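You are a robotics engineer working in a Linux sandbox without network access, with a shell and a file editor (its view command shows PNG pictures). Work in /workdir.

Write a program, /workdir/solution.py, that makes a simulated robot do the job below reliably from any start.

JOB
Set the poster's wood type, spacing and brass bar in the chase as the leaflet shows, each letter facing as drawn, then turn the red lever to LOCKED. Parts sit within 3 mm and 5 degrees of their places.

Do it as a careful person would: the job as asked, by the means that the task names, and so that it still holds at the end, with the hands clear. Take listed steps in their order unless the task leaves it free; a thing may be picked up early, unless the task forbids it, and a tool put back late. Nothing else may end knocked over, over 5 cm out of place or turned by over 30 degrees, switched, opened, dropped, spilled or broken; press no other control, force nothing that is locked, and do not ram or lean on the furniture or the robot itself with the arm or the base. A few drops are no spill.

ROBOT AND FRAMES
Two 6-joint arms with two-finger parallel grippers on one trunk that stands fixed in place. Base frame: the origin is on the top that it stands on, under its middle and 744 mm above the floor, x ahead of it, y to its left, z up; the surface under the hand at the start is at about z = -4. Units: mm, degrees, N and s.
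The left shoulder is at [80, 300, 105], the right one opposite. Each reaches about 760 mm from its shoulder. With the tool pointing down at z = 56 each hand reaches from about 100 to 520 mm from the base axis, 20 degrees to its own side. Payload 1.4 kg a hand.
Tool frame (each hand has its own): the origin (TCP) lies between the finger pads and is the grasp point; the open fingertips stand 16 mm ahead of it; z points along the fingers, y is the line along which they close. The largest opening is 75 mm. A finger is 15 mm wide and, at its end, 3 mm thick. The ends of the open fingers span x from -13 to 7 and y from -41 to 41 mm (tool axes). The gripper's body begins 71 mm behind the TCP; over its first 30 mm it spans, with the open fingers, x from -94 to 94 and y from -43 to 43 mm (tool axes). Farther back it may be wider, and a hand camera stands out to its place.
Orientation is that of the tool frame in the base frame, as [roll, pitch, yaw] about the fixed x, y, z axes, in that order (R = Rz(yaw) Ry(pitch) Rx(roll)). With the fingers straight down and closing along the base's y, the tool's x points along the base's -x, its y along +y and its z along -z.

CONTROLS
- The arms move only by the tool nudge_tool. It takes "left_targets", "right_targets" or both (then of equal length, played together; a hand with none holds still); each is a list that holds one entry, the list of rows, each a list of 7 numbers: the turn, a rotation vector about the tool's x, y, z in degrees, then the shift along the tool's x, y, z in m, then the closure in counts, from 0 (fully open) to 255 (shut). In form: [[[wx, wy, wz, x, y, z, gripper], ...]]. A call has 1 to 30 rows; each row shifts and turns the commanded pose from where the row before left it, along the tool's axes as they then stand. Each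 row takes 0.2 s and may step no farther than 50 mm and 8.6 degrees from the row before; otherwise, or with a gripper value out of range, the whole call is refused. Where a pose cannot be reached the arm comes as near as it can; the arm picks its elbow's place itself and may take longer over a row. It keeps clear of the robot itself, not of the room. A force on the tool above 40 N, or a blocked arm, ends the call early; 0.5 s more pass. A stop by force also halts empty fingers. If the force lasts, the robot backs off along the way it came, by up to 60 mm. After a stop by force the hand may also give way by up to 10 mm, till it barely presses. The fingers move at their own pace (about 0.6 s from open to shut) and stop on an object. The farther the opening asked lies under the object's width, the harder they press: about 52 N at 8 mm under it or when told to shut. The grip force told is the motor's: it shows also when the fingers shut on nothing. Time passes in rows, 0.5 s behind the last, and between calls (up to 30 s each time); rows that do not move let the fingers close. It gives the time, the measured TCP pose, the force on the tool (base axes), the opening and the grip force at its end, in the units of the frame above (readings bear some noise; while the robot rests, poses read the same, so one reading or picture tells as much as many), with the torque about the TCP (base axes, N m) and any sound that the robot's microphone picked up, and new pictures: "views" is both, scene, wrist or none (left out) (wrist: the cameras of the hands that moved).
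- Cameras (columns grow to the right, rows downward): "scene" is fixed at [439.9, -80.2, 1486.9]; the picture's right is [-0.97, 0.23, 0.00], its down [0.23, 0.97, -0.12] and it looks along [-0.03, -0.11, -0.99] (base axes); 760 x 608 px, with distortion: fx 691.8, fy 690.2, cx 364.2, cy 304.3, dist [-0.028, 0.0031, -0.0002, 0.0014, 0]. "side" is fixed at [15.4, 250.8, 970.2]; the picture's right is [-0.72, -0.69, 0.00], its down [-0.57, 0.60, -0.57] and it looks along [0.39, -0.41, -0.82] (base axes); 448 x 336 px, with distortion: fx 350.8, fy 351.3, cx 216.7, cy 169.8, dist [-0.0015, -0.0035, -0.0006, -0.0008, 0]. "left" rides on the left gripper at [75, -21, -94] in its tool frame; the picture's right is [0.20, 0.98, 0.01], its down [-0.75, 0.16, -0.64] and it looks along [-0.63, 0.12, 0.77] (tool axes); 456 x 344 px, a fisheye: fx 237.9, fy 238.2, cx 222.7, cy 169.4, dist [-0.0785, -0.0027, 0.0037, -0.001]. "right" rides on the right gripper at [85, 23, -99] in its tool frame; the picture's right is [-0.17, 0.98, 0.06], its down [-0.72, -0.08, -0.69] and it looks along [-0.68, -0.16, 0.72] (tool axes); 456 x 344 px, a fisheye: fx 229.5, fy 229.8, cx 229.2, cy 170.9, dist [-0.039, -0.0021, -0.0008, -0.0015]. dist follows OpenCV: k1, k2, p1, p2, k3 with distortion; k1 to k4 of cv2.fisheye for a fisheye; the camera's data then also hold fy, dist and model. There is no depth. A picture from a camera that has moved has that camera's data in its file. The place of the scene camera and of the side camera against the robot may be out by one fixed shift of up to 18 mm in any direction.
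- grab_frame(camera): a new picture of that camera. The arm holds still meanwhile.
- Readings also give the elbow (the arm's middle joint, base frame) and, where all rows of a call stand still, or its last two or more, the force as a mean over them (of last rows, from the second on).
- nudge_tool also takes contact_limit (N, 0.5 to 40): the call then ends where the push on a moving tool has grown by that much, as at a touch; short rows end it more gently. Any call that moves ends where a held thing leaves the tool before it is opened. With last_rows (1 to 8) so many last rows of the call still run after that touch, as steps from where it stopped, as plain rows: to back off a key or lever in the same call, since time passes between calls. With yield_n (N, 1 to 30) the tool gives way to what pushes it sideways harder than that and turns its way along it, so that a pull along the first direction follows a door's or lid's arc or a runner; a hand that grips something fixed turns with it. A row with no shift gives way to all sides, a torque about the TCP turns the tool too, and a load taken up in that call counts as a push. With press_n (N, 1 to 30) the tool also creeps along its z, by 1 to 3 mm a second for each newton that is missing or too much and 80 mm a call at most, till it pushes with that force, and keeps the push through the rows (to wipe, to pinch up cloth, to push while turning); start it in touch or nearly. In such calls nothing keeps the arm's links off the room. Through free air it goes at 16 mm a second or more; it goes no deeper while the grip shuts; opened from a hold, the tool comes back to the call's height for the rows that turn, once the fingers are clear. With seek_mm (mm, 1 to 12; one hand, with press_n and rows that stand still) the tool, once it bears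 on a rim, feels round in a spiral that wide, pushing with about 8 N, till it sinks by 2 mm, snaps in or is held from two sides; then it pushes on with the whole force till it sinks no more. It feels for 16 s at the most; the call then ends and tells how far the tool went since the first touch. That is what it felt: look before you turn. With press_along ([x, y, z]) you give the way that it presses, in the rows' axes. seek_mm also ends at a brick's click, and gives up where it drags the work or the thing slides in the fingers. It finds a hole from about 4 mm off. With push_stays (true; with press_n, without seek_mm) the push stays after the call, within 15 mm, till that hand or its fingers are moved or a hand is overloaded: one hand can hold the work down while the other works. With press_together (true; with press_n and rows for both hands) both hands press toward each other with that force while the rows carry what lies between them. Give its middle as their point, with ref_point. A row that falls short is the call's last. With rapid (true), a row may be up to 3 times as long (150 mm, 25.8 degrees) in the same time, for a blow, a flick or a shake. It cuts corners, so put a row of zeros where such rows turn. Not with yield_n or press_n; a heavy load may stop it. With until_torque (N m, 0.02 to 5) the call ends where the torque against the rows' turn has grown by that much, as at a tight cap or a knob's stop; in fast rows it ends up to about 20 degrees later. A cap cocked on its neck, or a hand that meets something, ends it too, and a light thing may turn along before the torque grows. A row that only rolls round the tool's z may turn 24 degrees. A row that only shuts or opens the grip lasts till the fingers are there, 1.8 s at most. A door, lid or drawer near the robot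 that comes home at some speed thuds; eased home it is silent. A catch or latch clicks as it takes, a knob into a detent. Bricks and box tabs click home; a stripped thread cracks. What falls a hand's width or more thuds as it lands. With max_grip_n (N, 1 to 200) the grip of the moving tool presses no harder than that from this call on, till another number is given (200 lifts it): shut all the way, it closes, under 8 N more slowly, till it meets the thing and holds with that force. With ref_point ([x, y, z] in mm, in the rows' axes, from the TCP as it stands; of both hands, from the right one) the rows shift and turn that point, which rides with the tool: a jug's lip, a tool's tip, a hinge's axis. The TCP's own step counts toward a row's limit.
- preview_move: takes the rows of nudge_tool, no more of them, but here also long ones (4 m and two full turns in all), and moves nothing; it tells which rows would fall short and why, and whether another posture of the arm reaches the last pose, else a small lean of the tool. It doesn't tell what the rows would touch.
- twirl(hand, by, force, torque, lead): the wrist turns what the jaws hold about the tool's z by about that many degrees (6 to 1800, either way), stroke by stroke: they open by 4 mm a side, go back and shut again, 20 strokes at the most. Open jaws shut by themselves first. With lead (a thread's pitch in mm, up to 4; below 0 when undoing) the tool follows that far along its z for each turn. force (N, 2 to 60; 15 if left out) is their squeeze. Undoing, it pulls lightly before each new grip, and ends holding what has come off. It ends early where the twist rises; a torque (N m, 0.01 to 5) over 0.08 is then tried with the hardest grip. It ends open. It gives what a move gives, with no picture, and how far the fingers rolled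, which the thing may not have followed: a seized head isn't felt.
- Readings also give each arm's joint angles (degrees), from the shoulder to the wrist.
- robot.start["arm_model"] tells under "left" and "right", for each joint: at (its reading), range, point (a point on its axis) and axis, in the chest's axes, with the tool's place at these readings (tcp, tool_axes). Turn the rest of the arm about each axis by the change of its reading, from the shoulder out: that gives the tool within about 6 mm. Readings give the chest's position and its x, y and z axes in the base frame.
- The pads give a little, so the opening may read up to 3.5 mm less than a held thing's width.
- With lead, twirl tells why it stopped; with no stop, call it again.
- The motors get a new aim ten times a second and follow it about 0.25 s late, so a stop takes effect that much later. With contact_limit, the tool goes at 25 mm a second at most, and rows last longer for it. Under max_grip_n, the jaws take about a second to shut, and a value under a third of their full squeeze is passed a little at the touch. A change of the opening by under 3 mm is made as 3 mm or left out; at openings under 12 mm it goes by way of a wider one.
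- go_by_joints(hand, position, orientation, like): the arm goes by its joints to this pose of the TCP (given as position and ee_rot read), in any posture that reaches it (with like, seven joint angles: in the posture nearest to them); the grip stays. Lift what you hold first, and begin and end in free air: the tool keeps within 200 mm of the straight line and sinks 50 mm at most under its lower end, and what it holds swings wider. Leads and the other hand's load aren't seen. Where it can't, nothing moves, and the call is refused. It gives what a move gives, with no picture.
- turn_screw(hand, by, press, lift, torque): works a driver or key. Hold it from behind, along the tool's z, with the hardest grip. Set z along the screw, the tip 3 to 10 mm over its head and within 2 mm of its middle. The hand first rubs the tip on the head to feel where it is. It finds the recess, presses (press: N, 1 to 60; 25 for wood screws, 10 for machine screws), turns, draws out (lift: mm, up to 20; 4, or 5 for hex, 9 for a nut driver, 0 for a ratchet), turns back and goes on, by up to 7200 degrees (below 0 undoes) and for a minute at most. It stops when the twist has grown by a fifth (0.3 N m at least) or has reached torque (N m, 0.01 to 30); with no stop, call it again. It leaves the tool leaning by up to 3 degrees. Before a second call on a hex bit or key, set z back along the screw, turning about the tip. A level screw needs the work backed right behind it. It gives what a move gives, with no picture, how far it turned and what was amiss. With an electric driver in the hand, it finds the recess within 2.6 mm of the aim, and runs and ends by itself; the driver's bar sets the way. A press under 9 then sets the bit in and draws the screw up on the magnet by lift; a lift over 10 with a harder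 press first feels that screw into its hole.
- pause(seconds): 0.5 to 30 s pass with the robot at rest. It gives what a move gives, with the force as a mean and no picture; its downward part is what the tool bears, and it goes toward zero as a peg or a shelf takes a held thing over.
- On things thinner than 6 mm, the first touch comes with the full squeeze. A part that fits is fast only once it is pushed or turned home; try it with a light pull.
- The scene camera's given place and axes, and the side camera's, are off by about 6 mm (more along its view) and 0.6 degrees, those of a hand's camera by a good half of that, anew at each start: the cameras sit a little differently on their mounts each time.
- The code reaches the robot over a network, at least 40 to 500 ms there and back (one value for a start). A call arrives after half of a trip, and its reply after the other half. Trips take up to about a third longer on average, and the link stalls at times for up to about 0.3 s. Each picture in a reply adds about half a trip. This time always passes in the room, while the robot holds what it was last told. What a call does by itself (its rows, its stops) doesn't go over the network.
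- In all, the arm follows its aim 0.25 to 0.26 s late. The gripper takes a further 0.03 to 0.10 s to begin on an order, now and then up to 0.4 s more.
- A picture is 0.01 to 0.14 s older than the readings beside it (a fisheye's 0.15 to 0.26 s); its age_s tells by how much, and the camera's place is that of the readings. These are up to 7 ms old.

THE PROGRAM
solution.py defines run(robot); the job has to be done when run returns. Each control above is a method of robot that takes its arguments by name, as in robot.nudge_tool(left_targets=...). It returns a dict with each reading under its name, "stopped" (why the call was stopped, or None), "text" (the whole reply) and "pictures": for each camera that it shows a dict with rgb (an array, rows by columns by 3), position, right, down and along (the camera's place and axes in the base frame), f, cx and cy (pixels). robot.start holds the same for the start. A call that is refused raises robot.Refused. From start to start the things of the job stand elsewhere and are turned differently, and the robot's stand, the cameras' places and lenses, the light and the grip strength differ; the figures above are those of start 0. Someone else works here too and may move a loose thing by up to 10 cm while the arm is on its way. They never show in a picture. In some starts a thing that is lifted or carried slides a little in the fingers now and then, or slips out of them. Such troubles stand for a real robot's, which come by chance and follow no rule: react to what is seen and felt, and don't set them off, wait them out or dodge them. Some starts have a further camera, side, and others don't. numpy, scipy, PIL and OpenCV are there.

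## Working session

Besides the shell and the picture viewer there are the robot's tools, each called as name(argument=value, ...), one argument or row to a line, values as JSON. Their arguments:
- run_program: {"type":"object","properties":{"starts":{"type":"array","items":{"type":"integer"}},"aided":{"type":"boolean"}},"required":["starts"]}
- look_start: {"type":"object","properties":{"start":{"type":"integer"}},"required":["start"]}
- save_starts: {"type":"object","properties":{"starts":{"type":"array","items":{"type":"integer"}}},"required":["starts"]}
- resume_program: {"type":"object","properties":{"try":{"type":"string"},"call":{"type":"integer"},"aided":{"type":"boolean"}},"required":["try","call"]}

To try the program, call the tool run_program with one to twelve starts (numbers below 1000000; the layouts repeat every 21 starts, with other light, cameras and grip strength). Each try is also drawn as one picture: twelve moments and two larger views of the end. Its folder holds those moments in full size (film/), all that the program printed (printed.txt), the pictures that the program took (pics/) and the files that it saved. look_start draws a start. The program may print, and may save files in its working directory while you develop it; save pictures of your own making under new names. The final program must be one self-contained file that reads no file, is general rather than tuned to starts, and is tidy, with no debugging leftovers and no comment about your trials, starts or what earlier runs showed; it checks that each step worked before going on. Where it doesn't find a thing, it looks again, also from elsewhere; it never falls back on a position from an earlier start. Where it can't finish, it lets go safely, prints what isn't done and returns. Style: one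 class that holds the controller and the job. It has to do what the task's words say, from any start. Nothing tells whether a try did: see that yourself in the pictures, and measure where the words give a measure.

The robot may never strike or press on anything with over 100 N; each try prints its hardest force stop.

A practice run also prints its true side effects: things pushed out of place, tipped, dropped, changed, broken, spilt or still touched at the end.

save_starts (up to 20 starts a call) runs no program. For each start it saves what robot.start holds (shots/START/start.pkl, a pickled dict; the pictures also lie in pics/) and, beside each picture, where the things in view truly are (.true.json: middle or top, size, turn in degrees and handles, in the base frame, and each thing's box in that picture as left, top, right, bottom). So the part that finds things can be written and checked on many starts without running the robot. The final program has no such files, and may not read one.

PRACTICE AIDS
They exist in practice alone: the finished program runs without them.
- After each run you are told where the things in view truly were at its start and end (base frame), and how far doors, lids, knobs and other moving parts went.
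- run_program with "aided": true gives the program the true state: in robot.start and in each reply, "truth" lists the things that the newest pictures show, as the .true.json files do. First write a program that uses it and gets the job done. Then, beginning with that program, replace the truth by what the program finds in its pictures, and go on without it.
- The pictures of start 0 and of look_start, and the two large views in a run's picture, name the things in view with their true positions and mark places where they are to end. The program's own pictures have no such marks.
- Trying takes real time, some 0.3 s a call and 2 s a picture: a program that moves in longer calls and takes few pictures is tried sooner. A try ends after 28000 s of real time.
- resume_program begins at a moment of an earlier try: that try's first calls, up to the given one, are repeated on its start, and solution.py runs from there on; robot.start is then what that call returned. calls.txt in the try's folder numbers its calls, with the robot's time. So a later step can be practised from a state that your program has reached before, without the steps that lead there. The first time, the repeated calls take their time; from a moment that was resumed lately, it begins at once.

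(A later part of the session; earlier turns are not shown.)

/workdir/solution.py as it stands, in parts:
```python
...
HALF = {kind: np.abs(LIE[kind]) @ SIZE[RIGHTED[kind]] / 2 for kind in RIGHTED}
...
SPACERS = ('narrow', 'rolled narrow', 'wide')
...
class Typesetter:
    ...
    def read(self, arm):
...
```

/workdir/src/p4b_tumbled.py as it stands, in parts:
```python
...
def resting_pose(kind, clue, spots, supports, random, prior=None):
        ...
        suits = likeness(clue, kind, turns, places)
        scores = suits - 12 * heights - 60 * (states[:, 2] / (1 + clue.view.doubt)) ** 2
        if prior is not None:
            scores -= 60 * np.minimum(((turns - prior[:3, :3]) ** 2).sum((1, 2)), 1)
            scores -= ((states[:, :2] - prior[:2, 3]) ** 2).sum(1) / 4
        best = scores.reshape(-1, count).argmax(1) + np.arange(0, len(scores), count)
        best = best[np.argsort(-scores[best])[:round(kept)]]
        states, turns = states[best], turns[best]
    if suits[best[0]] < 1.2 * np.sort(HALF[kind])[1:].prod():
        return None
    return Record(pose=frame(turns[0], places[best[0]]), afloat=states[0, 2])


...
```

```bash
cd /workdir && sed -n 401,800p src/p6_job.py; cat src/p9_tail.py
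```

```text
        things = self.low_things() + self.cards
        clutter = (np.min([box_distance(ground + steps[:, None], box) for box in things], 0) < 4).mean(1)
        for step in steps[np.argsort(norm(steps, axis=1) + 900 * clutter)]:
            if self.reaches(arm, shift(*step[:2], -self.hover()) @ tool, arm.load.width, 12):
                return shift(*step) @ tool
        return tool

    def sight_load(self, arm, view):
        """Finds whether the part has clearly slid in the fingers, and how far. The bar mirrors the fingers too much
        for that, and is left to touch."""
        part, tool = arm.load, self.tool(arm)
        if part.kind in ('bar', *ROLLED, *FALLEN):
            return
        sigma = np.r_[np.abs(part.seat[:3, :3].T) @ (5, 0.5, 0.5), np.abs(part.seat[:3, :3].T) @ (0.003, 0.06, 0.003)]
        fit = fit_part(view, part.kind, tool @ part.seat, sigma, (3, 3, 2, 1.5, 1, 0.7, 0.7, 0.7))
        sigma = np.repeat((0.3, 0.005), 3) * (3 if part.kind in SPACERS else 1)
        unmoved = fit_part(view, part.kind, tool @ part.seat, sigma, (1, 0.7, 0.7))
        if fit and unmoved and fit.misfit < min(0.2, 0.65 * unmoved.misfit):
            slid = between(inv(part.seat), inv(fit.pose) @ tool) * (1, 0, 1, 0, 1, 0)
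            if norm(slid[:3]) > 3.5 or norm(slid[3:]) > 6 * DEG:
                part.seat = inv(twist(slid)) @ part.seat

    def let_go(self, arm, rest, gap):
        """Opens the fingers from a part that is down, and lifts the hand."""
        part = arm.load
        self.relax(arm)
        part.pose = rest
        part.pose, arm.load = self.grounded(self.tool(arm) @ part.seat, part), None
        self.loose.append(part)
        self.grip(arm, min(arm.width + 1 + 2 * gap, WIDEST))
        self.rise(arm, 8)

    def put_down(self, arm, rest):
        part = arm.load
        self.travel(arm, shift(z=self.hover()) @ rest @ inv(part.seat))
        self.sight_load(arm, self.look(arm))
        try:
            self.settle(arm, shift(z=8) @ rest @ inv(part.seat), within=3)
        except RuntimeError:
            self.places = self.places[norm(self.places - rest[:2, 3], axis=1) > 70]
            raise
        self.line(arm, shift(z=-7) @ rest @ inv(part.seat), pace=2, force=(0, 0, 0))
        part.askew = False
        self.let_go(arm, rest, 7)
        if rest[2, 2] < 0.9:
            self.note(part, rest @ frame(LIE[part.kind]))
            self.inspect(*self.look_at(rest[:3, 3]), part)

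    def lay_aside(self, arm):
        hold = inv(arm.load.seat)
        for place in self.free_places(arm.load, [arm]):
            if self.reaches(arm, place @ hold, WIDEST):
                return self.put_down(arm, place)
        raise RuntimeError(f'there is no place to lay the {arm.load.kind}')

    def meeting(self, giver, taker, grip):
        """A pose in mid-air for a hand whose load lay on its side; the other hand's pose against it, at right
        angles; and the righted load's seat in that hand."""
        part, options, things = giver.load, [], self.tall_things()
        across, along = giver.base[:3, 1] * np.sign(taker.chain.point[0, 1]), turn(z=-grip.side * 90 * DEG)
        for ahead, yaw, sense in itertools.product((220, 260, 300), np.arange(36) * 10 * DEG, (1, -1)):
            pose = giver.base @ shift(ahead, 0, 110) @ turn(z=yaw) @ turn(x=-sense * 45 * DEG) @ along
            beside = shift(grip.offset - 38) @ turn(z=np.pi) if part.kind in STRIPS else turn(z=-sense * 90 * DEG)
            hold = shift(z=-grip.width / 2) @ beside @ upright(0)
            give, take = pose @ inv(part.seat), pose @ inv(along) @ turn(x=sense * 90 * DEG) @ hold
            stops = ((arm, self.solve(arm, tool @ shift(z=back), margin=8 * DEG))
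                     for arm, tool in ((giver, give), (taker, take)) for back in (0, -60))
            facing = give[:3, 2] @ across
            if facing > 0.4 and all(q is not None and self.room(arm, q, things)[0] > 20 for arm, q in stops):
                options.append((facing, give, inv(give) @ take, inv(hold) @ along))
        if not options:
            raise RuntimeError('there is no room for the hands to meet')
        return max(options, key=lambda option: option[0])[1:]

    def hand_over(self, giver, grip):
        """Rights a plain part that lay on its side: the other hand takes it from its true top and lays it down."""
        part, taker = giver.load, next(arm for arm in self.arms if arm is not giver)
        give, apart, seat = self.meeting(giver, taker, grip)
        self.travel(giver, give)
        take, width = self.tool(giver) @ apart, SIZE[ROLLED[part.kind]][1] * self.scale
        taker.opening = min(width + 36, WIDEST)
        self.swing_to(taker, take @ shift(z=-60))
        try:
            self.settle(taker, take, within=2)
            self.grip(taker, 0)
            if abs(taker.width - width) < 2.5:
                part.kind, part.seat, part.width, giver.load, taker.load = ROLLED[part.kind], seat, width, None, part
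        finally:
            empty, full = (taker, giver) if giver.load else (giver, taker)
            self.grip(empty, min(empty.width + 24, WIDEST))
            self.line(empty, self.tool(empty) @ shift(z=-60))
        self.lay_aside(full)

    def height(self, arm):
        """How far the highest corner of the load's foot is over the bed."""
        return box_corners((self.tool(arm) @ arm.load.seat, self.box(arm.load)[1]))[:4, 2].max()

    def squeeze_in(self, arm, slot, entry, touch, rest):
        """Slides a line's last piece off the top of the wall into the gap, with a wiggle if it hangs."""
        hold = inv(arm.load.seat)
        for push, wiggle in ((3, (0,)), (4, (2, -2, 0)), (5, (-3, 3, 0))):
            self.line(arm, entry @ hold, pace=3, force=(0, 0, 0))
            for angle in wiggle:
                self.line(arm, touch @ turn(z=angle * DEG) @ hold, pace=2, force=(0, push * slot.side, 0))
            self.line(arm, shift(z=-5) @ rest @ hold, pace=2, force=(0, 2.5 * slot.side, 0))
            if self.height(arm) < 4.5:
                return
            self.line(arm, shift(z=4) @ touch @ hold, force=(0, 0, 0))

    def insert(self, arm, slot):
        """Lays the held part in the chase, up against its neighbour."""
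        part, (entry, touch, rest) = arm.load, self.way_in(slot)
        part.seat = max(self.seats(part.kind, part.seat), key=lambda seat: sum(
            self.admits(slot, arm, seat, gap) for gap in (-1, 1.5)))
        over = shift(z=self.hover() + rest[2, 3] - entry[2, 3]) @ entry
        self.travel(arm, self.plain_ground(arm, over @ inv(part.seat)))
        view, seat = self.look(arm), part.seat
        self.sight_chase(arm, view)
        self.sight_load(arm, view)
        if part.seat is not seat and not self.admits(slot, arm, part.seat, -1):
            raise RuntimeError(f'the {part.kind} has slid too far in the fingers')
        hold, sideways = inv(part.seat), slot.side * (entry[1, 3] != touch[1, 3])
        self.settle(arm, shift(z=34 + rest[2, 3] - entry[2, 3]) @ entry @ hold, within=2)
        self.settle(arm, entry @ hold, within=1.2 if slot.last else 1.5)
        if slot.last and slot.before:
            self.squeeze_in(arm, slot, shift(z=-6) @ entry, shift(z=-6) @ touch, rest)
        else:
            if part.kind in STRIPS:
                self.line(arm, shift(z=-5) @ entry @ hold, pace=3, force=(0, 0, 0))
            if sideways:
                self.line(arm, touch @ hold, pace=2, force=(0, 3 * sideways, 0))
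            self.line(arm, shift(z=-5) @ rest @ hold, pace=2, force=(0, 1.5 * sideways, 0))
        if self.height(arm) > (4.5 if slot.last else 7):
            raise RuntimeError(f'the {part.kind} does not go down')
        self.let_go(arm, rest, 4)
        slot.part = self.loose.pop()
        if sideways and slot.before:
            slot.before.part.pose[1, 3] = slot.before.pose[1, 3]
        if slot.last and part.kind not in GLYPH:
            above = self.tool(arm)
            for side in (-slot.side, slot.side)[:2 - bool(slot.before)]:
                self.sweep(slot, side)
            self.travel(arm, above)
        arm.opening = WIDEST
        self.check(arm, self.look(arm), [slot])

    def sight_slots(self, arm, view, slots):
        """Sees where the parts of these slots lie; gives the first slot whose part seems to be missing."""
        sighted, view.doubt = self.sight_chase(arm, view), 0.5
        for slot in slots:
            fit = self.refit(view, slot.part)
            if fit and fit.shown > 0.5 and fit.misfit < 0.3:
                slot.part.pose = self.grounded(fit.pose, slot.part)
            elif sighted and fit and fit.shown > 0.6 and fit.misfit > 0.6:
                return slot
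        return None

    def check(self, arm, view, slots):
        """Makes sure of the parts in these slots. From one that is missing on, they have to be set anew."""
        missing = self.sight_slots(arm, view, slots)
        for yaws in ((0, 30, 60), (-45, -75, 180)):
            missing = missing and self.sight_slots(*self.look_at(missing.part.pose[:3, 3], yaws), [missing])
        if missing:
            slots = list(itertools.dropwhile(lambda slot: slot is not missing, slots))
            self.loose += [slot.part for slot in slots[1:]]
            for slot in slots:
                slot.part, slot.home = None, False
            self.take_in(view)
            self.dropped.add(missing.kind)
            raise RuntimeError(f'the {missing.kind} is not in its place')

    def check_line(self, slots):
        self.disturbed = False
        self.check(*self.look_at(slots[0].pose[:3, 3] * (1, 0, 0), (0, 30, -30, 180)), slots)

    def carry(self, parts, slot=None):
        """Carries one of these parts to the slot or to a handier place; tells whether any could be taken."""
        for part in parts:
            plan = len(part.failed) < 3 and self.plan(part, slot)
            if plan:
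                arm, grip, place = plan
                self.pick(arm, part, grip)
                self.rise(arm)
                if part.kind in ROLLED and not part.askew:
                    self.hand_over(arm, grip)
                elif place is not None:
                    self.put_down(arm, place)
                else:
                    self.insert(arm, slot)
                return True
        return False

    def make_room(self, part):
        """Carries a part's nearest neighbour away; tells whether there was one to take."""
        middle = part.pose[:3, 3]
        near = [other for other in self.loose if other is not part and box_distance(middle, self.box(other)) < 90]
        if near:
            self.places = self.places[norm(self.places - middle[:2], axis=1) > 160]
        return self.carry(sorted(near, key=lambda other: box_distance(middle, self.box(other))))

    def slide(self, part):
        """Drags or shoves a part, or makes room first if that would not help; tells whether there was a way."""
        means, middle = [(self.plan_drag, self.drag), (self.plan_shove, self.shove)], part.pose[:3, 3]
        cramped = any(norm(self.from_foot(arm, middle)[:2]) < BODY_ZONE for arm in self.arms)
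        for planner, action in means[::-1] if (cramped + len(part.failed) // 2) % 2 else means:
            plan = planner(part)
            if plan:
                arm, hold, step = plan
                now, then = self.unhandiness(part, [arm], np.array([middle, middle + step]))
                if then < now - 15 or not self.make_room(part):
                    action(part, arm, hold, step)
                return True
        return False

    def move(self, parts, slot=None):
        """Brings one of these parts to the slot, or else a step nearer to it."""
        part = parts[0]
        if self.carry(parts, slot) or any(map(self.slide, parts)) or part.sure and self.make_room(part):
            return
        part.failed.append(None)
        if len(part.failed) > 2:
            self.shun(part)
        else:
            self.inspect(*self.look_at(part.pose[:3, 3]), part)
        raise RuntimeError(f'the {part.kind} cannot be taken')

    def poise(self, arm, tool):
        """Brings the shut fingertips down to a pose in or by the chase, from just over the type."""
        up = shift(z=22 * self.scale + 9 - apply(tool, finger_points(0))[..., 2].min())
        way = between(self.tool(arm), up @ tool)
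        if norm(way[:3]) > 90 or norm(way[3:]) > 25 * DEG:
            self.travel(arm, shift(z=self.hover()) @ tool)
        self.settle(arm, up @ tool, within=3.5)
        self.settle(arm, tool, within=3)
        return up

    def sweep(self, slot, side):
        """Runs the fingertips in over a side wall, just above a low part: an end that lies on the wall slides off."""
        part, step = slot.part, shift(y=-side * 42)
        spot = np.array([part.pose[0, 3], side * (INNER[1] * self.scale + 26), 2 * self.box(part)[1][2] + 5])
        if clearance(spot, [self.box(other) for other in self.loose]) < 10:
            return
        arm, tool = self.stance(spot, (np.pi / 2, -np.pi / 2), 0)
        self.poise(arm, tool)
        self.line(arm, step @ tool, pace=4, force=(0, 0, 0))
        if norm(apply(self.tool(arm), PAD) - apply(step @ tool, PAD)) > 10:
            self.loose.append(part)
            slot.part, part.askew = None, True
            raise RuntimeError(f'the {part.kind} is caught on the wall')
        self.rise(arm)

    def push(self, slot, across):
        """Pushes a part toward the far wall with the shut fingertips, which feel where it comes to rest."""
        part, half, edge = slot.part, self.box(slot.part)[1], INNER[1] * self.scale - 13
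        spot = np.array([part.pose[0, 3] - half[1] - 10, np.clip(part.pose[1, 3] + across, -edge, edge), 6])
        if clearance(np.linspace(spot, spot + (20, 0, 0), 5), self.lever_boxes()[1:]) < 12:
            spot[2] = CAM_TOP * self.scale + 3.5
        arm, tool = self.stance(spot, (np.pi / 2, -np.pi / 2), 0)
        up = self.poise(arm, tool)
        length = slot.pose[0, 3] - half[1] - 2 - spot[0]
        self.line(arm, shift(length) @ tool, pace=4, force=(4, 0, 0))
        gone = (apply(self.tool(arm), PAD) - apply(tool, PAD))[0]
        if gone < length + 6:
            part.pose[0, 3] = slot.pose[0, 3] + min(gone - length, 0)
            gone -= 6
            self.line(arm, shift(gone) @ tool, pace=3)
        self.line(arm, shift(gone) @ up @ tool)

    def push_home(self, line):
        for slot in line:
            for across in () if slot.home else (35, -35) if slot.kind in STRIPS else (0,):
                self.push(slot, across * self.scale)
        self.check_line(line)
        for slot in line:
            if not self.lies_square(slot):
                self.sight_slots(*self.look_at(slot.pose[:3, 3], self.random.uniform(0, 360, 2)), [slot])
            slot.home = self.lies_square(slot)

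    @staticmethod
    def lies_square(slot):
        miss = between(slot.pose, slot.part.pose)
        return abs(miss[1]) < 3.5 and abs(wrap(miss[5], np.pi)) < 5 * DEG

    def sight_lever(self):
        arm, view = self.look_at(apply(self.lever_pose(self.lever), (20 * self.scale, 0, 0)))
        self.sight_chase(arm, view, 3)
        angles = np.arange(90, 275) * DEG
        spokes = np.linspace(16, 32, 9)[:, None, None] * np.c_[np.cos(angles), np.sin(angles)]
        rgb = sample(view.image, pixels(view, at_height(PIVOT + spokes, LEVER_TOP - 4) * self.scale))
        red = ((rgb[..., 0] - rgb[..., 1]) / (rgb.sum(2) + 0.1)).mean(0)
        if red.max() < 0.08:
            raise RuntimeError('the lever is not in sight')
        self.lever = np.average(angles, weights=np.maximum(red - red.max() / 2, 0))

    def turn_lever(self):
        """Grips the lever and turns it toward LOCKED, harder where it resists, as far as its stop."""
        self.sight_lever()
        angles, best = np.arange(self.lever, LOCKED + 20 * DEG, 10 * DEG), (1, None, None)
        for tilt, arm, side in itertools.product(TILTS, self.arms, (np.pi, 0)):
            hold = shift(26 * self.scale, 0, 10.5 * self.scale) @ turn(z=side) @ upright(tilt)
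            span = len(list(itertools.takewhile(lambda a: self.reaches(arm, self.lever_pose(a) @ hold, 22), angles)))
            best = max(best, (span, arm, hold), key=lambda option: option[0])
        span, arm, hold = best
        if arm is None:
            raise RuntimeError('the lever is out of reach')
        tool = self.lever_pose(self.lever) @ hold
        arm.opening = 22
        self.travel(arm, shift(z=self.hover()) @ tool)
        self.settle(arm, shift(z=15) @ tool, within=2.5)
        self.settle(arm, tool)
        self.grip(arm, 0)
        effort = 0
        while effort <= (3 if self.lever > LOCKED - 8 * DEG else 12) and self.lever < angles[span - 1] - 5 * DEG:
            before, goal = self.lever, min(self.lever + 15 * DEG, angles[span - 1])
            self.line(arm, self.lever_pose(goal) @ hold, force=effort * self.lever_pose(before)[:3, 1],
                      torque=(0, 0, 25 * effort))
            pad = apply(self.tool(arm) @ inv(hold), (26 * self.scale, 0, 14 * self.scale))[:2] - PIVOT * self.scale
            self.lever = np.arctan2(pad[1], pad[0]) % (2 * np.pi)
            effort += 3 * (self.lever - before < 3 * DEG)
        self.relax(arm)
        self.grip(arm, 22)
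        self.rise(arm)
        self.sight_lever()
        self.locked = self.lever > LOCKED - (6 if effort > 3 else 2) * DEG

    # ----------------------------------------------------------------- job

    def recover(self):
        """Gets the hands empty and up after a step that went wrong."""
        for arm in self.arms:
            if arm.parked:
                continue
            self.relax(arm)
            self.disturbed |= bool(arm.load)
            if arm.load and arm.width < arm.load.width - 6:
                self.dropped.add(RIGHTED[arm.load.kind])
                arm.load = None
            if not arm.load and arm.opening == 0 and arm.width > 3:
                self.grip(arm, min(arm.width + 10, WIDEST))
            self.rise(arm)
            if arm.load:
                self.lay_aside(arm)

    def next_step(self):
        for kind in sorted(self.dropped):
            self.find(kind, sum(slot.kind == kind and not slot.part for slot in self.slots))
        strays = [part for part in self.loose if part.askew or part.kind not in SIZE or self.in_chase(part.pose[:3, 3])]
        if strays:
            return self.move(sorted(strays, key=lambda part: -part.pose[2, 3]))
        for line in self.lines:
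            if self.disturbed and line[0].part and not line[-1].part:
                self.check_line([slot for slot in line if slot.part])
            for slot in line:
                if not slot.part:
                    parts = self.stock(slot.kind)
                    return self.move(parts, slot) if parts else self.find(slot.kind, 1)
            if not all(slot.home for slot in line):
                return self.push_home(line)
        return self.turn_lever()

    def progress(self):
        return sum(bool(slot.part) + slot.home for slot in self.slots)

    def work(self):
        best, tries, trouble = 0, 0, None
        while not self.locked:
            try:
                if trouble:
                    self.recover()
                trouble = None
                self.next_step()
            except (RuntimeError, self.robot.Refused) as error:
                trouble = error
            best, tries = (self.progress(), 0) if self.progress() > best else (best, tries + 1)
            if tries > 29:
                raise RuntimeError(trouble or 'a step does not succeed')

    def run(self):
        try:
            self.find_workplace()
            self.lay_out()
            view = self.survey()
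            self.past.append(view.rgb)
            self.take_in(view)
            self.work()
        except (RuntimeError, self.robot.Refused) as error:
            undone = ', '.join(slot.kind for slot in self.slots if not slot.home) if self.slots else 'all parts'
            print(f'Stopped: {error}. Not set: {undone or "none"}. The lever is not locked.')
        with contextlib.suppress(RuntimeError, self.robot.Refused):
            self.recover()
        for arm in self.arms:
            with contextlib.suppress(RuntimeError, self.robot.Refused):
                if arm.load:
                    self.touch_down(arm)
                    self.let_go(arm, arm.load.pose, 7)
                self.park(arm)


def run(robot):
    Typesetter(robot).run()
```

```bash
cd /workdir && python3 - <<'E'
p='src/p4b_tumbled.py'
s=open(p).read()
a="    if suits[best[0]] < 1.2 * np.sort(HALF[kind])[1:].prod():"
assert a in s
s=s.replace(a,"    if suits[best[0]] < (2.2 if kind in SPACERS else 1.2) * np.sort(HALF[kind])[1:].prod():")
open(p,'w').write(s)
E
cat src/p*.py > solution.py; python3 -m py_compile solution.py; python3 chk.py 1; wc solution.py; awk 'length>120' solution.py | head; python3 - <<'E'
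import re
s=open('/workdir/solution.py').read()
print([s[:m.start()].count('\n') for m in re.finditer(r'\n\n\n\n',s)])
for m in re.finditer(r'\n(def |class |@|# ---)',s):
    pre=s[m.start()-2:m.start()+1]
    if pre!='\n\n\n': print(s[:m.start()].count('\n')+2, repr(s[m.start()-30:m.start()+30]))
E
cat src/p1_geometry.py src/p2_edges.py src/p3_cards.py
```

```text
unused ['__init__']
long []
  2263  15219 120572 solution.py
[]
416 'unctools.lru_cache(maxsize=64)\ndef finger_points(opening):\n '
426 'ctools.lru_cache(maxsize=None)\ndef upright(tilt):\n    """The'
507 'ctools.lru_cache(maxsize=None)\ndef faces(kind, sides):\n    "'
786 'ctools.lru_cache(maxsize=None)\ndef surface(kind):\n    """Poi'
# ---------------------------------------------------------------- geometry


def rot(vector):
    return cv2.Rodrigues(np.asarray(vector, float).reshape(3, 1))[0]


def rotvec(R):
    return Rotation.from_matrix(R).as_rotvec()


def frame(R=None, p=(0, 0, 0)):
    T = np.eye(4)
    if R is not None:
        T[:3, :3] = R
    T[:3, 3] = p
    return T


def shift(x=0, y=0, z=0):
    return frame(None, (x, y, z))


def turn(x=0, y=0, z=0):
    return frame(rot((x, y, z)))


def twist(x):
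    return frame(rot(x[3:6]), x[:3])


def inv(T):
    return frame(T[:3, :3].T, -T[:3, :3].T @ T[:3, 3])


def rescaled(T, factor):
    return frame(T[:3, :3], T[:3, 3] * factor)


def apply(T, points):
    return np.asarray(points, float) @ T[:3, :3].T + T[:3, 3]


def between(A, B):
    """The shift and the turn that lead from A to B, in A's axes."""
    D = inv(A) @ B
    return np.r_[D[:3, 3], rotvec(D[:3, :3])]


def wrap(angle, period=2 * np.pi):
    return (angle + period / 2) % period - period / 2


def yaw_of(T):
    return np.arctan2(-T[0, 1], T[1, 1])


def axes_frame(axes, position):
    U, _, V = np.linalg.svd(np.array(axes, float).T)
    return frame(U @ V, position)


def at_height(xy, z):
    xy = np.asarray(xy, float)
    return np.concatenate([xy, np.full(xy.shape[:-1] + (1,), z)], -1)


def dense(ring, n):
    """A closed ring of points with each side cut into n."""
    t = np.arange(n)[:, None] / n
    return (ring[:, None] * (1 - t) + np.roll(ring, -1, 0)[:, None] * t).reshape(-1, 3)


def box_distance(points, box):
    """Distance of points from a box (pose of its middle, half sizes); negative inside."""
    pose, half = box
    d = np.abs((points - pose[:3, 3]) @ pose[:3, :3]) - half
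    return norm(np.maximum(d, 0), axis=-1) + np.minimum(d.max(-1), 0)


# -------------------------------------------------------------- kinematics


def make_chain(start, hand):
    model = start['arm_model'][hand]
    chest = axes_frame(start['chest axes'], start['chest position'])
    axis = np.array(model['axis'], float)[JOINTS] @ chest[:3, :3].T
    return Record(at=np.radians(model['at'])[JOINTS], range=np.radians(model['range'])[JOINTS],
                  point=apply(chest, np.array(model['point'], float)[JOINTS]),
                  axis=axis / norm(axis, axis=1)[:, None],
                  tool=chest @ axes_frame(model['tool_axes'], model['tcp']))


def links(chain, q):
    """The tool's pose, and a point and the axis of each joint."""
    R, p = np.eye(3), np.zeros(3)
    points, axes = np.zeros((6, 3)), np.zeros((6, 3))
    for j in range(6):
        points[j], axes[j] = R @ chain.point[j] + p, R @ chain.axis[j]
        R = R @ rot(chain.axis[j] * (q[j] - chain.at[j]))
        p = points[j] - R @ chain.point[j]
    return frame(R, p) @ chain.tool, points, axes


def forward(chain, q):
    return links(chain, q)[0]


def in_range(chain, q, margin=0.005):
    return np.clip(q, chain.range[:, 0] + margin, chain.range[:, 1] - margin)


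def inverse(chain, goal, seed=None):
    """Joint angles for a tool pose, near the seed or else with the elbow up; None if there are none."""
    if seed is None:
        wrist = apply(goal, WRIST) - chain.point[0]
        bearing, sense = np.arctan2(wrist[1], wrist[0]), np.sign(chain.axis[0][2])
        seed = [sense * bearing, 0.35, 1.5, 1.2, np.pi / 2, sense * wrap(bearing - yaw_of(goal))]
    q, weight = np.array(seed, float), np.array([1, 1, 1, 200, 200, 200.0])
    for _ in range(20):
        T, points, axes = links(chain, q)
        error = weight * np.r_[goal[:3, 3] - T[:3, 3], rotvec(goal[:3, :3] @ T[:3, :3].T)]
        if np.abs(error).max() < 1e-2:
            q[5] = wrap(q[5])
            return q
        J = np.vstack([np.cross(axes, T[:3, 3] - points).T, axes.T]) * weight[:, None]
        step = np.linalg.solve(J.T @ J + np.eye(6), J.T @ error)
        q += step * min(1, 0.5 / np.abs(step).max())
    return None


# ----------------------------------------------------------------- cameras


def project(lens, P):
    """Pixels of points given in the camera's frame."""
    k = lens['dist']
    if lens['model'] == 'fisheye':
        r = np.hypot(P[..., 0], P[..., 1]) + 1e-12
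        t = np.minimum(np.arctan2(r, P[..., 2]), 1.5)
        gain = t * np.polyval([*k[3::-1], 1], t * t) / r
        x, y = P[..., 0] * gain, P[..., 1] * gain
    else:
        z = np.maximum(P[..., 2], np.hypot(P[..., 0], P[..., 1]) / 1.5 + 1e-6)
        x, y = distort(k, P[..., 0] / z, P[..., 1] / z)
    return np.stack([lens['f'] * x + lens['cx'], lens['fy'] * y + lens['cy']], -1)


def distort(k, a, b):
    r2 = a * a + b * b
    gain = 1 + r2 * (k[0] + r2 * (k[1] + r2 * k[4]))
    return (a * gain + 2 * k[2] * a * b + k[3] * (r2 + 2 * a * a),
            b * gain + k[2] * (r2 + 2 * b * b) + 2 * k[3] * a * b)


def rays(lens, uv):
    """Directions of pixels, in the camera's frame."""
    uv, k = np.asarray(uv, float), lens['dist']
    x, y = (uv[..., 0] - lens['cx']) / lens['f'], (uv[..., 1] - lens['cy']) / lens['fy']
    if lens['model'] == 'fisheye':
        t = d = np.hypot(x, y) + 1e-12
        for _ in range(10):
            t = np.minimum(d / np.polyval([*k[3::-1], 1], t * t), 1.5)
        return np.stack([x * np.sin(t) / d, y * np.sin(t) / d, np.cos(t)], -1)
    a, b = x, y
    for _ in range(8):
        u, v = distort(k, a, b)
        a, b = a + x - u, b + y - v
    d = np.stack([a, b, np.ones_like(a)], -1)
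    return d / norm(d, axis=-1, keepdims=True)


def pixels(view, points):
    return project(view.lens, apply(inv(view.pose), points))


def on_plane(view, uv, z):
    """Where pixels meet the level plane at z; far away for those that look up."""
    d = rays(view.lens, uv) @ view.pose[:3, :3].T
    return view.pose[:3, 3] + d * ((z - view.pose[2, 3]) / np.minimum(d[..., 2], -1e-3))[..., None]


def plane_spots(view, z):
    """Where each pixel of a picture meets the level plane at z."""
    return on_plane(view, np.dstack(np.indices(view.gray.shape)[::-1]), z)


def sample(image, uv, border=0):
    uv = np.asarray(uv, np.float32)
    return cv2.remap(image, uv[..., 0], uv[..., 1], cv2.INTER_LINEAR, borderValue=(border,) * 4)


def blur(image, sigma):
    return cv2.GaussianBlur(np.asarray(image, np.float32), (0, 0), sigma)


def disc(radius):
    return cv2.getStructuringElement(cv2.MORPH_ELLIPSE, (2 * int(radius) + 1,) * 2)


def grow(mask, radius):
    return cv2.dilate(mask.astype(np.uint8), disc(radius)) > 0


# ------------------------------------------------- dark edges: chase, fingers


def find_edges(view, T, P, along, outward, reach):
    """The dark-to-light edges near the projected points: pixels, normals, found, in sight."""
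    u = project(view.lens, apply(T, P))
    t = project(view.lens, apply(T, P + 0.1 * along)) - u
    t /= norm(t, axis=1)[:, None] + 1e-12
    n = np.c_[-t[:, 1], t[:, 0]]
    n *= np.sign((n * (project(view.lens, apply(T, P + 0.1 * outward)) - u)).sum(1))[:, None]
    s = np.arange(-reach - 4, reach + 4.01, 0.5)
    line = u[:, None] + n[:, None] * s[None, :, None]
    profile = sum(sample(view.gray, line + k * t[:, None]) for k in (-1, 0, 1)) / 3
    hidden = maximum_filter1d(sample(view.hidden.astype(np.float32), line, 1) > 0, 11, axis=1)
    slope = 2 * gaussian_filter1d(profile, 1.6, axis=1, order=1)
    score = np.where(hidden | (np.roll(profile, 6, axis=1) > 0.5), 0, slope)
    score[:, :7] = score[:, -7:] = 0
    i, row = np.clip(score.argmax(1), 1, len(s) - 2), np.arange(len(u))
    a, b, c = slope[row, i - 1], slope[row, i], slope[row, i + 1]
    offset = s[i] + 0.25 * (a - c) / np.minimum(a - 2 * b + c, -1e-9)
    in_sight = ~hidden[:, len(s) // 2]
    found = in_sight & (score[row, i] > 0.035) & (b >= a) & (b >= c)
    return u + n * np.where(found, offset + EDGE_BIAS, 0)[:, None], n, found, in_sight


def pose_jacobian(lens, T, P):
    """Pixels of a thing's points, and how they go with its shift and turn in its own axes."""
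    Q = apply(T, P)
    u = project(lens, Q)
    A = np.stack([(project(lens, Q + 0.01 * T[:3, k]) - u) / 0.01 for k in range(3)], -1)
    return u, np.concatenate([A, np.cross(P[:, None], A)], -1)


def fit_edges(view, camera, edges, sigma, reaches):
    """Refines a camera's pose against a dark thing; sigma is the doubt in it, in the camera's axes."""
    x, prior, to_camera = np.zeros(6), np.diag(1 / np.square(sigma)), inv(camera)
    for reach in reaches:
        P, along, outward = edges((camera @ inv(twist(x)))[:3, 3])
        P, along, outward = apply(to_camera, P), along @ camera[:3, :3], outward @ camera[:3, :3]
        seen, n, found, in_sight = find_edges(view, twist(x), P, along, outward, reach)
        for spread in (reach / 2, reach / 4, reach / 6, reach / 6):
            u, J = pose_jacobian(view.lens, twist(x), P)
            J, miss = np.einsum('ni,nij->nj', n, J), ((u - seen) * n).sum(1)
            weight = found / (spread ** 2 + miss ** 2)
            info = J.T @ (J * weight[:, None])
            x -= np.linalg.solve(info + prior, J.T @ (weight * miss) + prior @ x)
    hits = (found & (np.abs(miss) < 0.7)).sum()
    return Record(pose=camera @ inv(twist(x)), info=info, hits=hits, share=hits / max(in_sight.sum(), 1))


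def chase_edges(eye):
    """Points on the inner and outer outline of the chase's frame as the eye sees it, in units."""
    P, along, outward = [], [], []
    for side, outer in itertools.product(range(4), (0, 1)):
        n, t, sense = NORMALS[side], NORMALS[(side + 1) % 4], 2 * outer - 1
        away, length = np.roll(INNER + outer * WALL, side)
        face_shows = (eye @ n - away) * sense > 0
        for k in np.linspace(-0.9, 0.9, int(length / 2.5)):
            labelled = side == 2 and abs(k) > 0.22 and not face_shows
            if not labelled:
                P.append(n * away + t * length * k + [0, 0, WALL_FOOT * outer if face_shows else WALL_TOP])
                along.append(t)
                outward.append(n * sense)
    return np.array(P), np.array(along), np.array(outward)


def top_view(view, image, z, half, step, border=0):
    """The image as it lies on a level plane round the origin; rows run along x."""
    grid = np.stack(np.meshgrid(*[np.arange(-h, h + step / 2, step) for h in half], indexing='ij'), -1)
    return sample(image, pixels(view, at_height(grid, z)), border), grid


def find_chase(view, span, swing):
    """The camera's rough pose, in units, against the dark frame that fits best round the origin."""
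    step, best = 4, (-1, None, None)
    gray = np.where(view.hidden, 0.6, np.minimum(view.gray, 0.8)).astype(np.float32)
    gray, grid = top_view(view, gray, 10, (span + 160,) * 2, step, 0.6)
    within = (np.abs(grid).max(-1) <= span).astype(np.uint8)
    local = np.stack(np.meshgrid(*[np.arange(-50, 51) * step] * 2, indexing='ij'), -1)
    for scale, yaw in itertools.product(np.arange(0.85, 1.3, 0.04), np.arange(-swing, swing + 1, 3) * DEG):
        depth = (np.abs(local @ turn(z=yaw)[:2, :2]) / scale - INNER).max(-1)
        wall, bed, round_it = (depth > 0) & (depth < WALL), depth < -3, np.abs(depth - WALL - 9) < 6
        pattern = bed / bed.sum() / 2 + round_it / round_it.sum() / 2 - wall / wall.sum()
        _, score, _, (column, row) = cv2.minMaxLoc(cv2.filter2D(gray, -1, pattern), within)
        if score > best[0]:
            best = (score, shift(*grid[row, column], 10 - WALL_TOP * scale) @ turn(z=yaw), scale)
    return rescaled(inv(best[1]) @ view.pose, 1 / best[2])


def finger_edges(_eye):
    """Points on the outline of the fully open fingers as the hand's camera sees it."""
    lines = [((7.27, 1.98, 13.7), (7.29, 6.67, -12.77), np.linspace(0.08, 0.92, 10), (0, 1, 0)),
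             ((7.29, 6.67, -12.77), (7.36, 18.79, -42), np.linspace(0.08, 0.85, 12), (0, 1, 0)),
             ((-1.9, -0.78, 15.53), (-15.61, -0.76, 0.39), np.linspace(0.25, 0.8, 4), (0, -1, 0)),
             ((-15.61, -0.76, 0.39), (-56.81, 2, -45), np.linspace(0.05, 0.9, 16), (0, -1, 0)),
             ((7.27, 0, 13.7), (7.27, 1.98, 13.7), (0.3, 0.5), (0, 0, 1))]
    one = np.array([(a + t * np.subtract(b, a) + (0, WIDEST / 2, 0), np.subtract(b, a) / 10, outward)
                    for a, b, shares, outward in lines for t in shares])
    return np.concatenate([one, one * (1, -1, 1)]).transpose(1, 0, 2)


@functools.lru_cache(maxsize=64)
def finger_points(opening):
    """Points on the surface of each finger."""
    z = np.array([15.5, 12, 8, 4, 0, -4, -8, -13, -20, -30, -43, -57, -71])
    back, thick = (np.interp(-z, -FINGER[:, 0], FINGER[:, k]) for k in (1, 2))
    one = np.array([(x, opening / 2 + y, z[i]) for i in range(len(z))
                    for x in np.linspace(back[i], FINGER_FRONT, 4) for y in (0, thick[i])])
    return np.array([one, one * (1, -1, 1)])


@functools.lru_cache(maxsize=None)
def upright(tilt):
    """The tool's pose with its fingertips on the origin, pointing down and by tilt degrees ahead."""
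    T = turn(y=np.pi - tilt * DEG)
    return shift(-apply(T, PAD)[0], 0, -apply(T, finger_points(0))[..., 2].min()) @ T


def clearance(points, boxes):
    middle = points.reshape(-1, 3).mean(0)
    return min([50] + [box_distance(points, box).min() for box in boxes if box_distance(middle, box) < 150])


def finger_clearance(tool, opening, boxes):
    return clearance(apply(tool, np.vstack([*finger_points(opening), PALM])), boxes)


def find_cards(view):
    """The leaning cards in an overhead view, as boxes."""
    step = 6
    gray = np.where(view.hidden, 0.65, np.clip(blur(view.gray, 1), 0.45, 0.8)).astype(np.float32)
    rise, across = np.meshgrid(np.arange(-24, 372, step), np.arange(-900, 900, step), indexing='ij')
    plane = np.stack([0 * rise, across, rise], -1)
    patterns = []
    for (k, (width, height, patches)), size in itertools.product(enumerate(CARDS), np.arange(0.88, 1.13, 0.04)):
        middle = int(size * width / 2 / step)
        a, b = np.meshgrid(np.arange(-middle, middle + 1) * step / size, rise[rise[:, 0] < size * height, 0] / size)
        dark = sum(ink * (np.abs(a - x) < w / 2) * (np.abs(b - y) < h / 2) for x, y, w, h, ink in patches)
        patterns.append((k, middle, np.array([3, size * width / 2, size * height / 2]), blur(1 - dark, 0.7)))
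    best = {}
    for x, yaw in itertools.product(range(40, 360, 7), np.arange(-24, 25, 3) * DEG):
        foot = turn(z=yaw) @ shift(x) @ turn(y=CARD_LEAN)
        face = sample(gray, pixels(view, apply(foot, plane)), 0.65)
        for k, middle, half, pattern in patterns:
            score = cv2.matchTemplate(face[:len(pattern)], pattern, cv2.TM_CCOEFF_NORMED)[0]
            if score.max() > best.get(k, [0.4])[0]:
                best[k] = (score.max(), (foot @ shift(0, across[0, score.argmax() + middle], half[2]), half))
    return [box for _, box in best.values()]


def box_corners(box):
    pose, half = box
    return apply(pose, np.vstack([at_height(CORNERS, -1), at_height(CORNERS, 1)]) * half)
```

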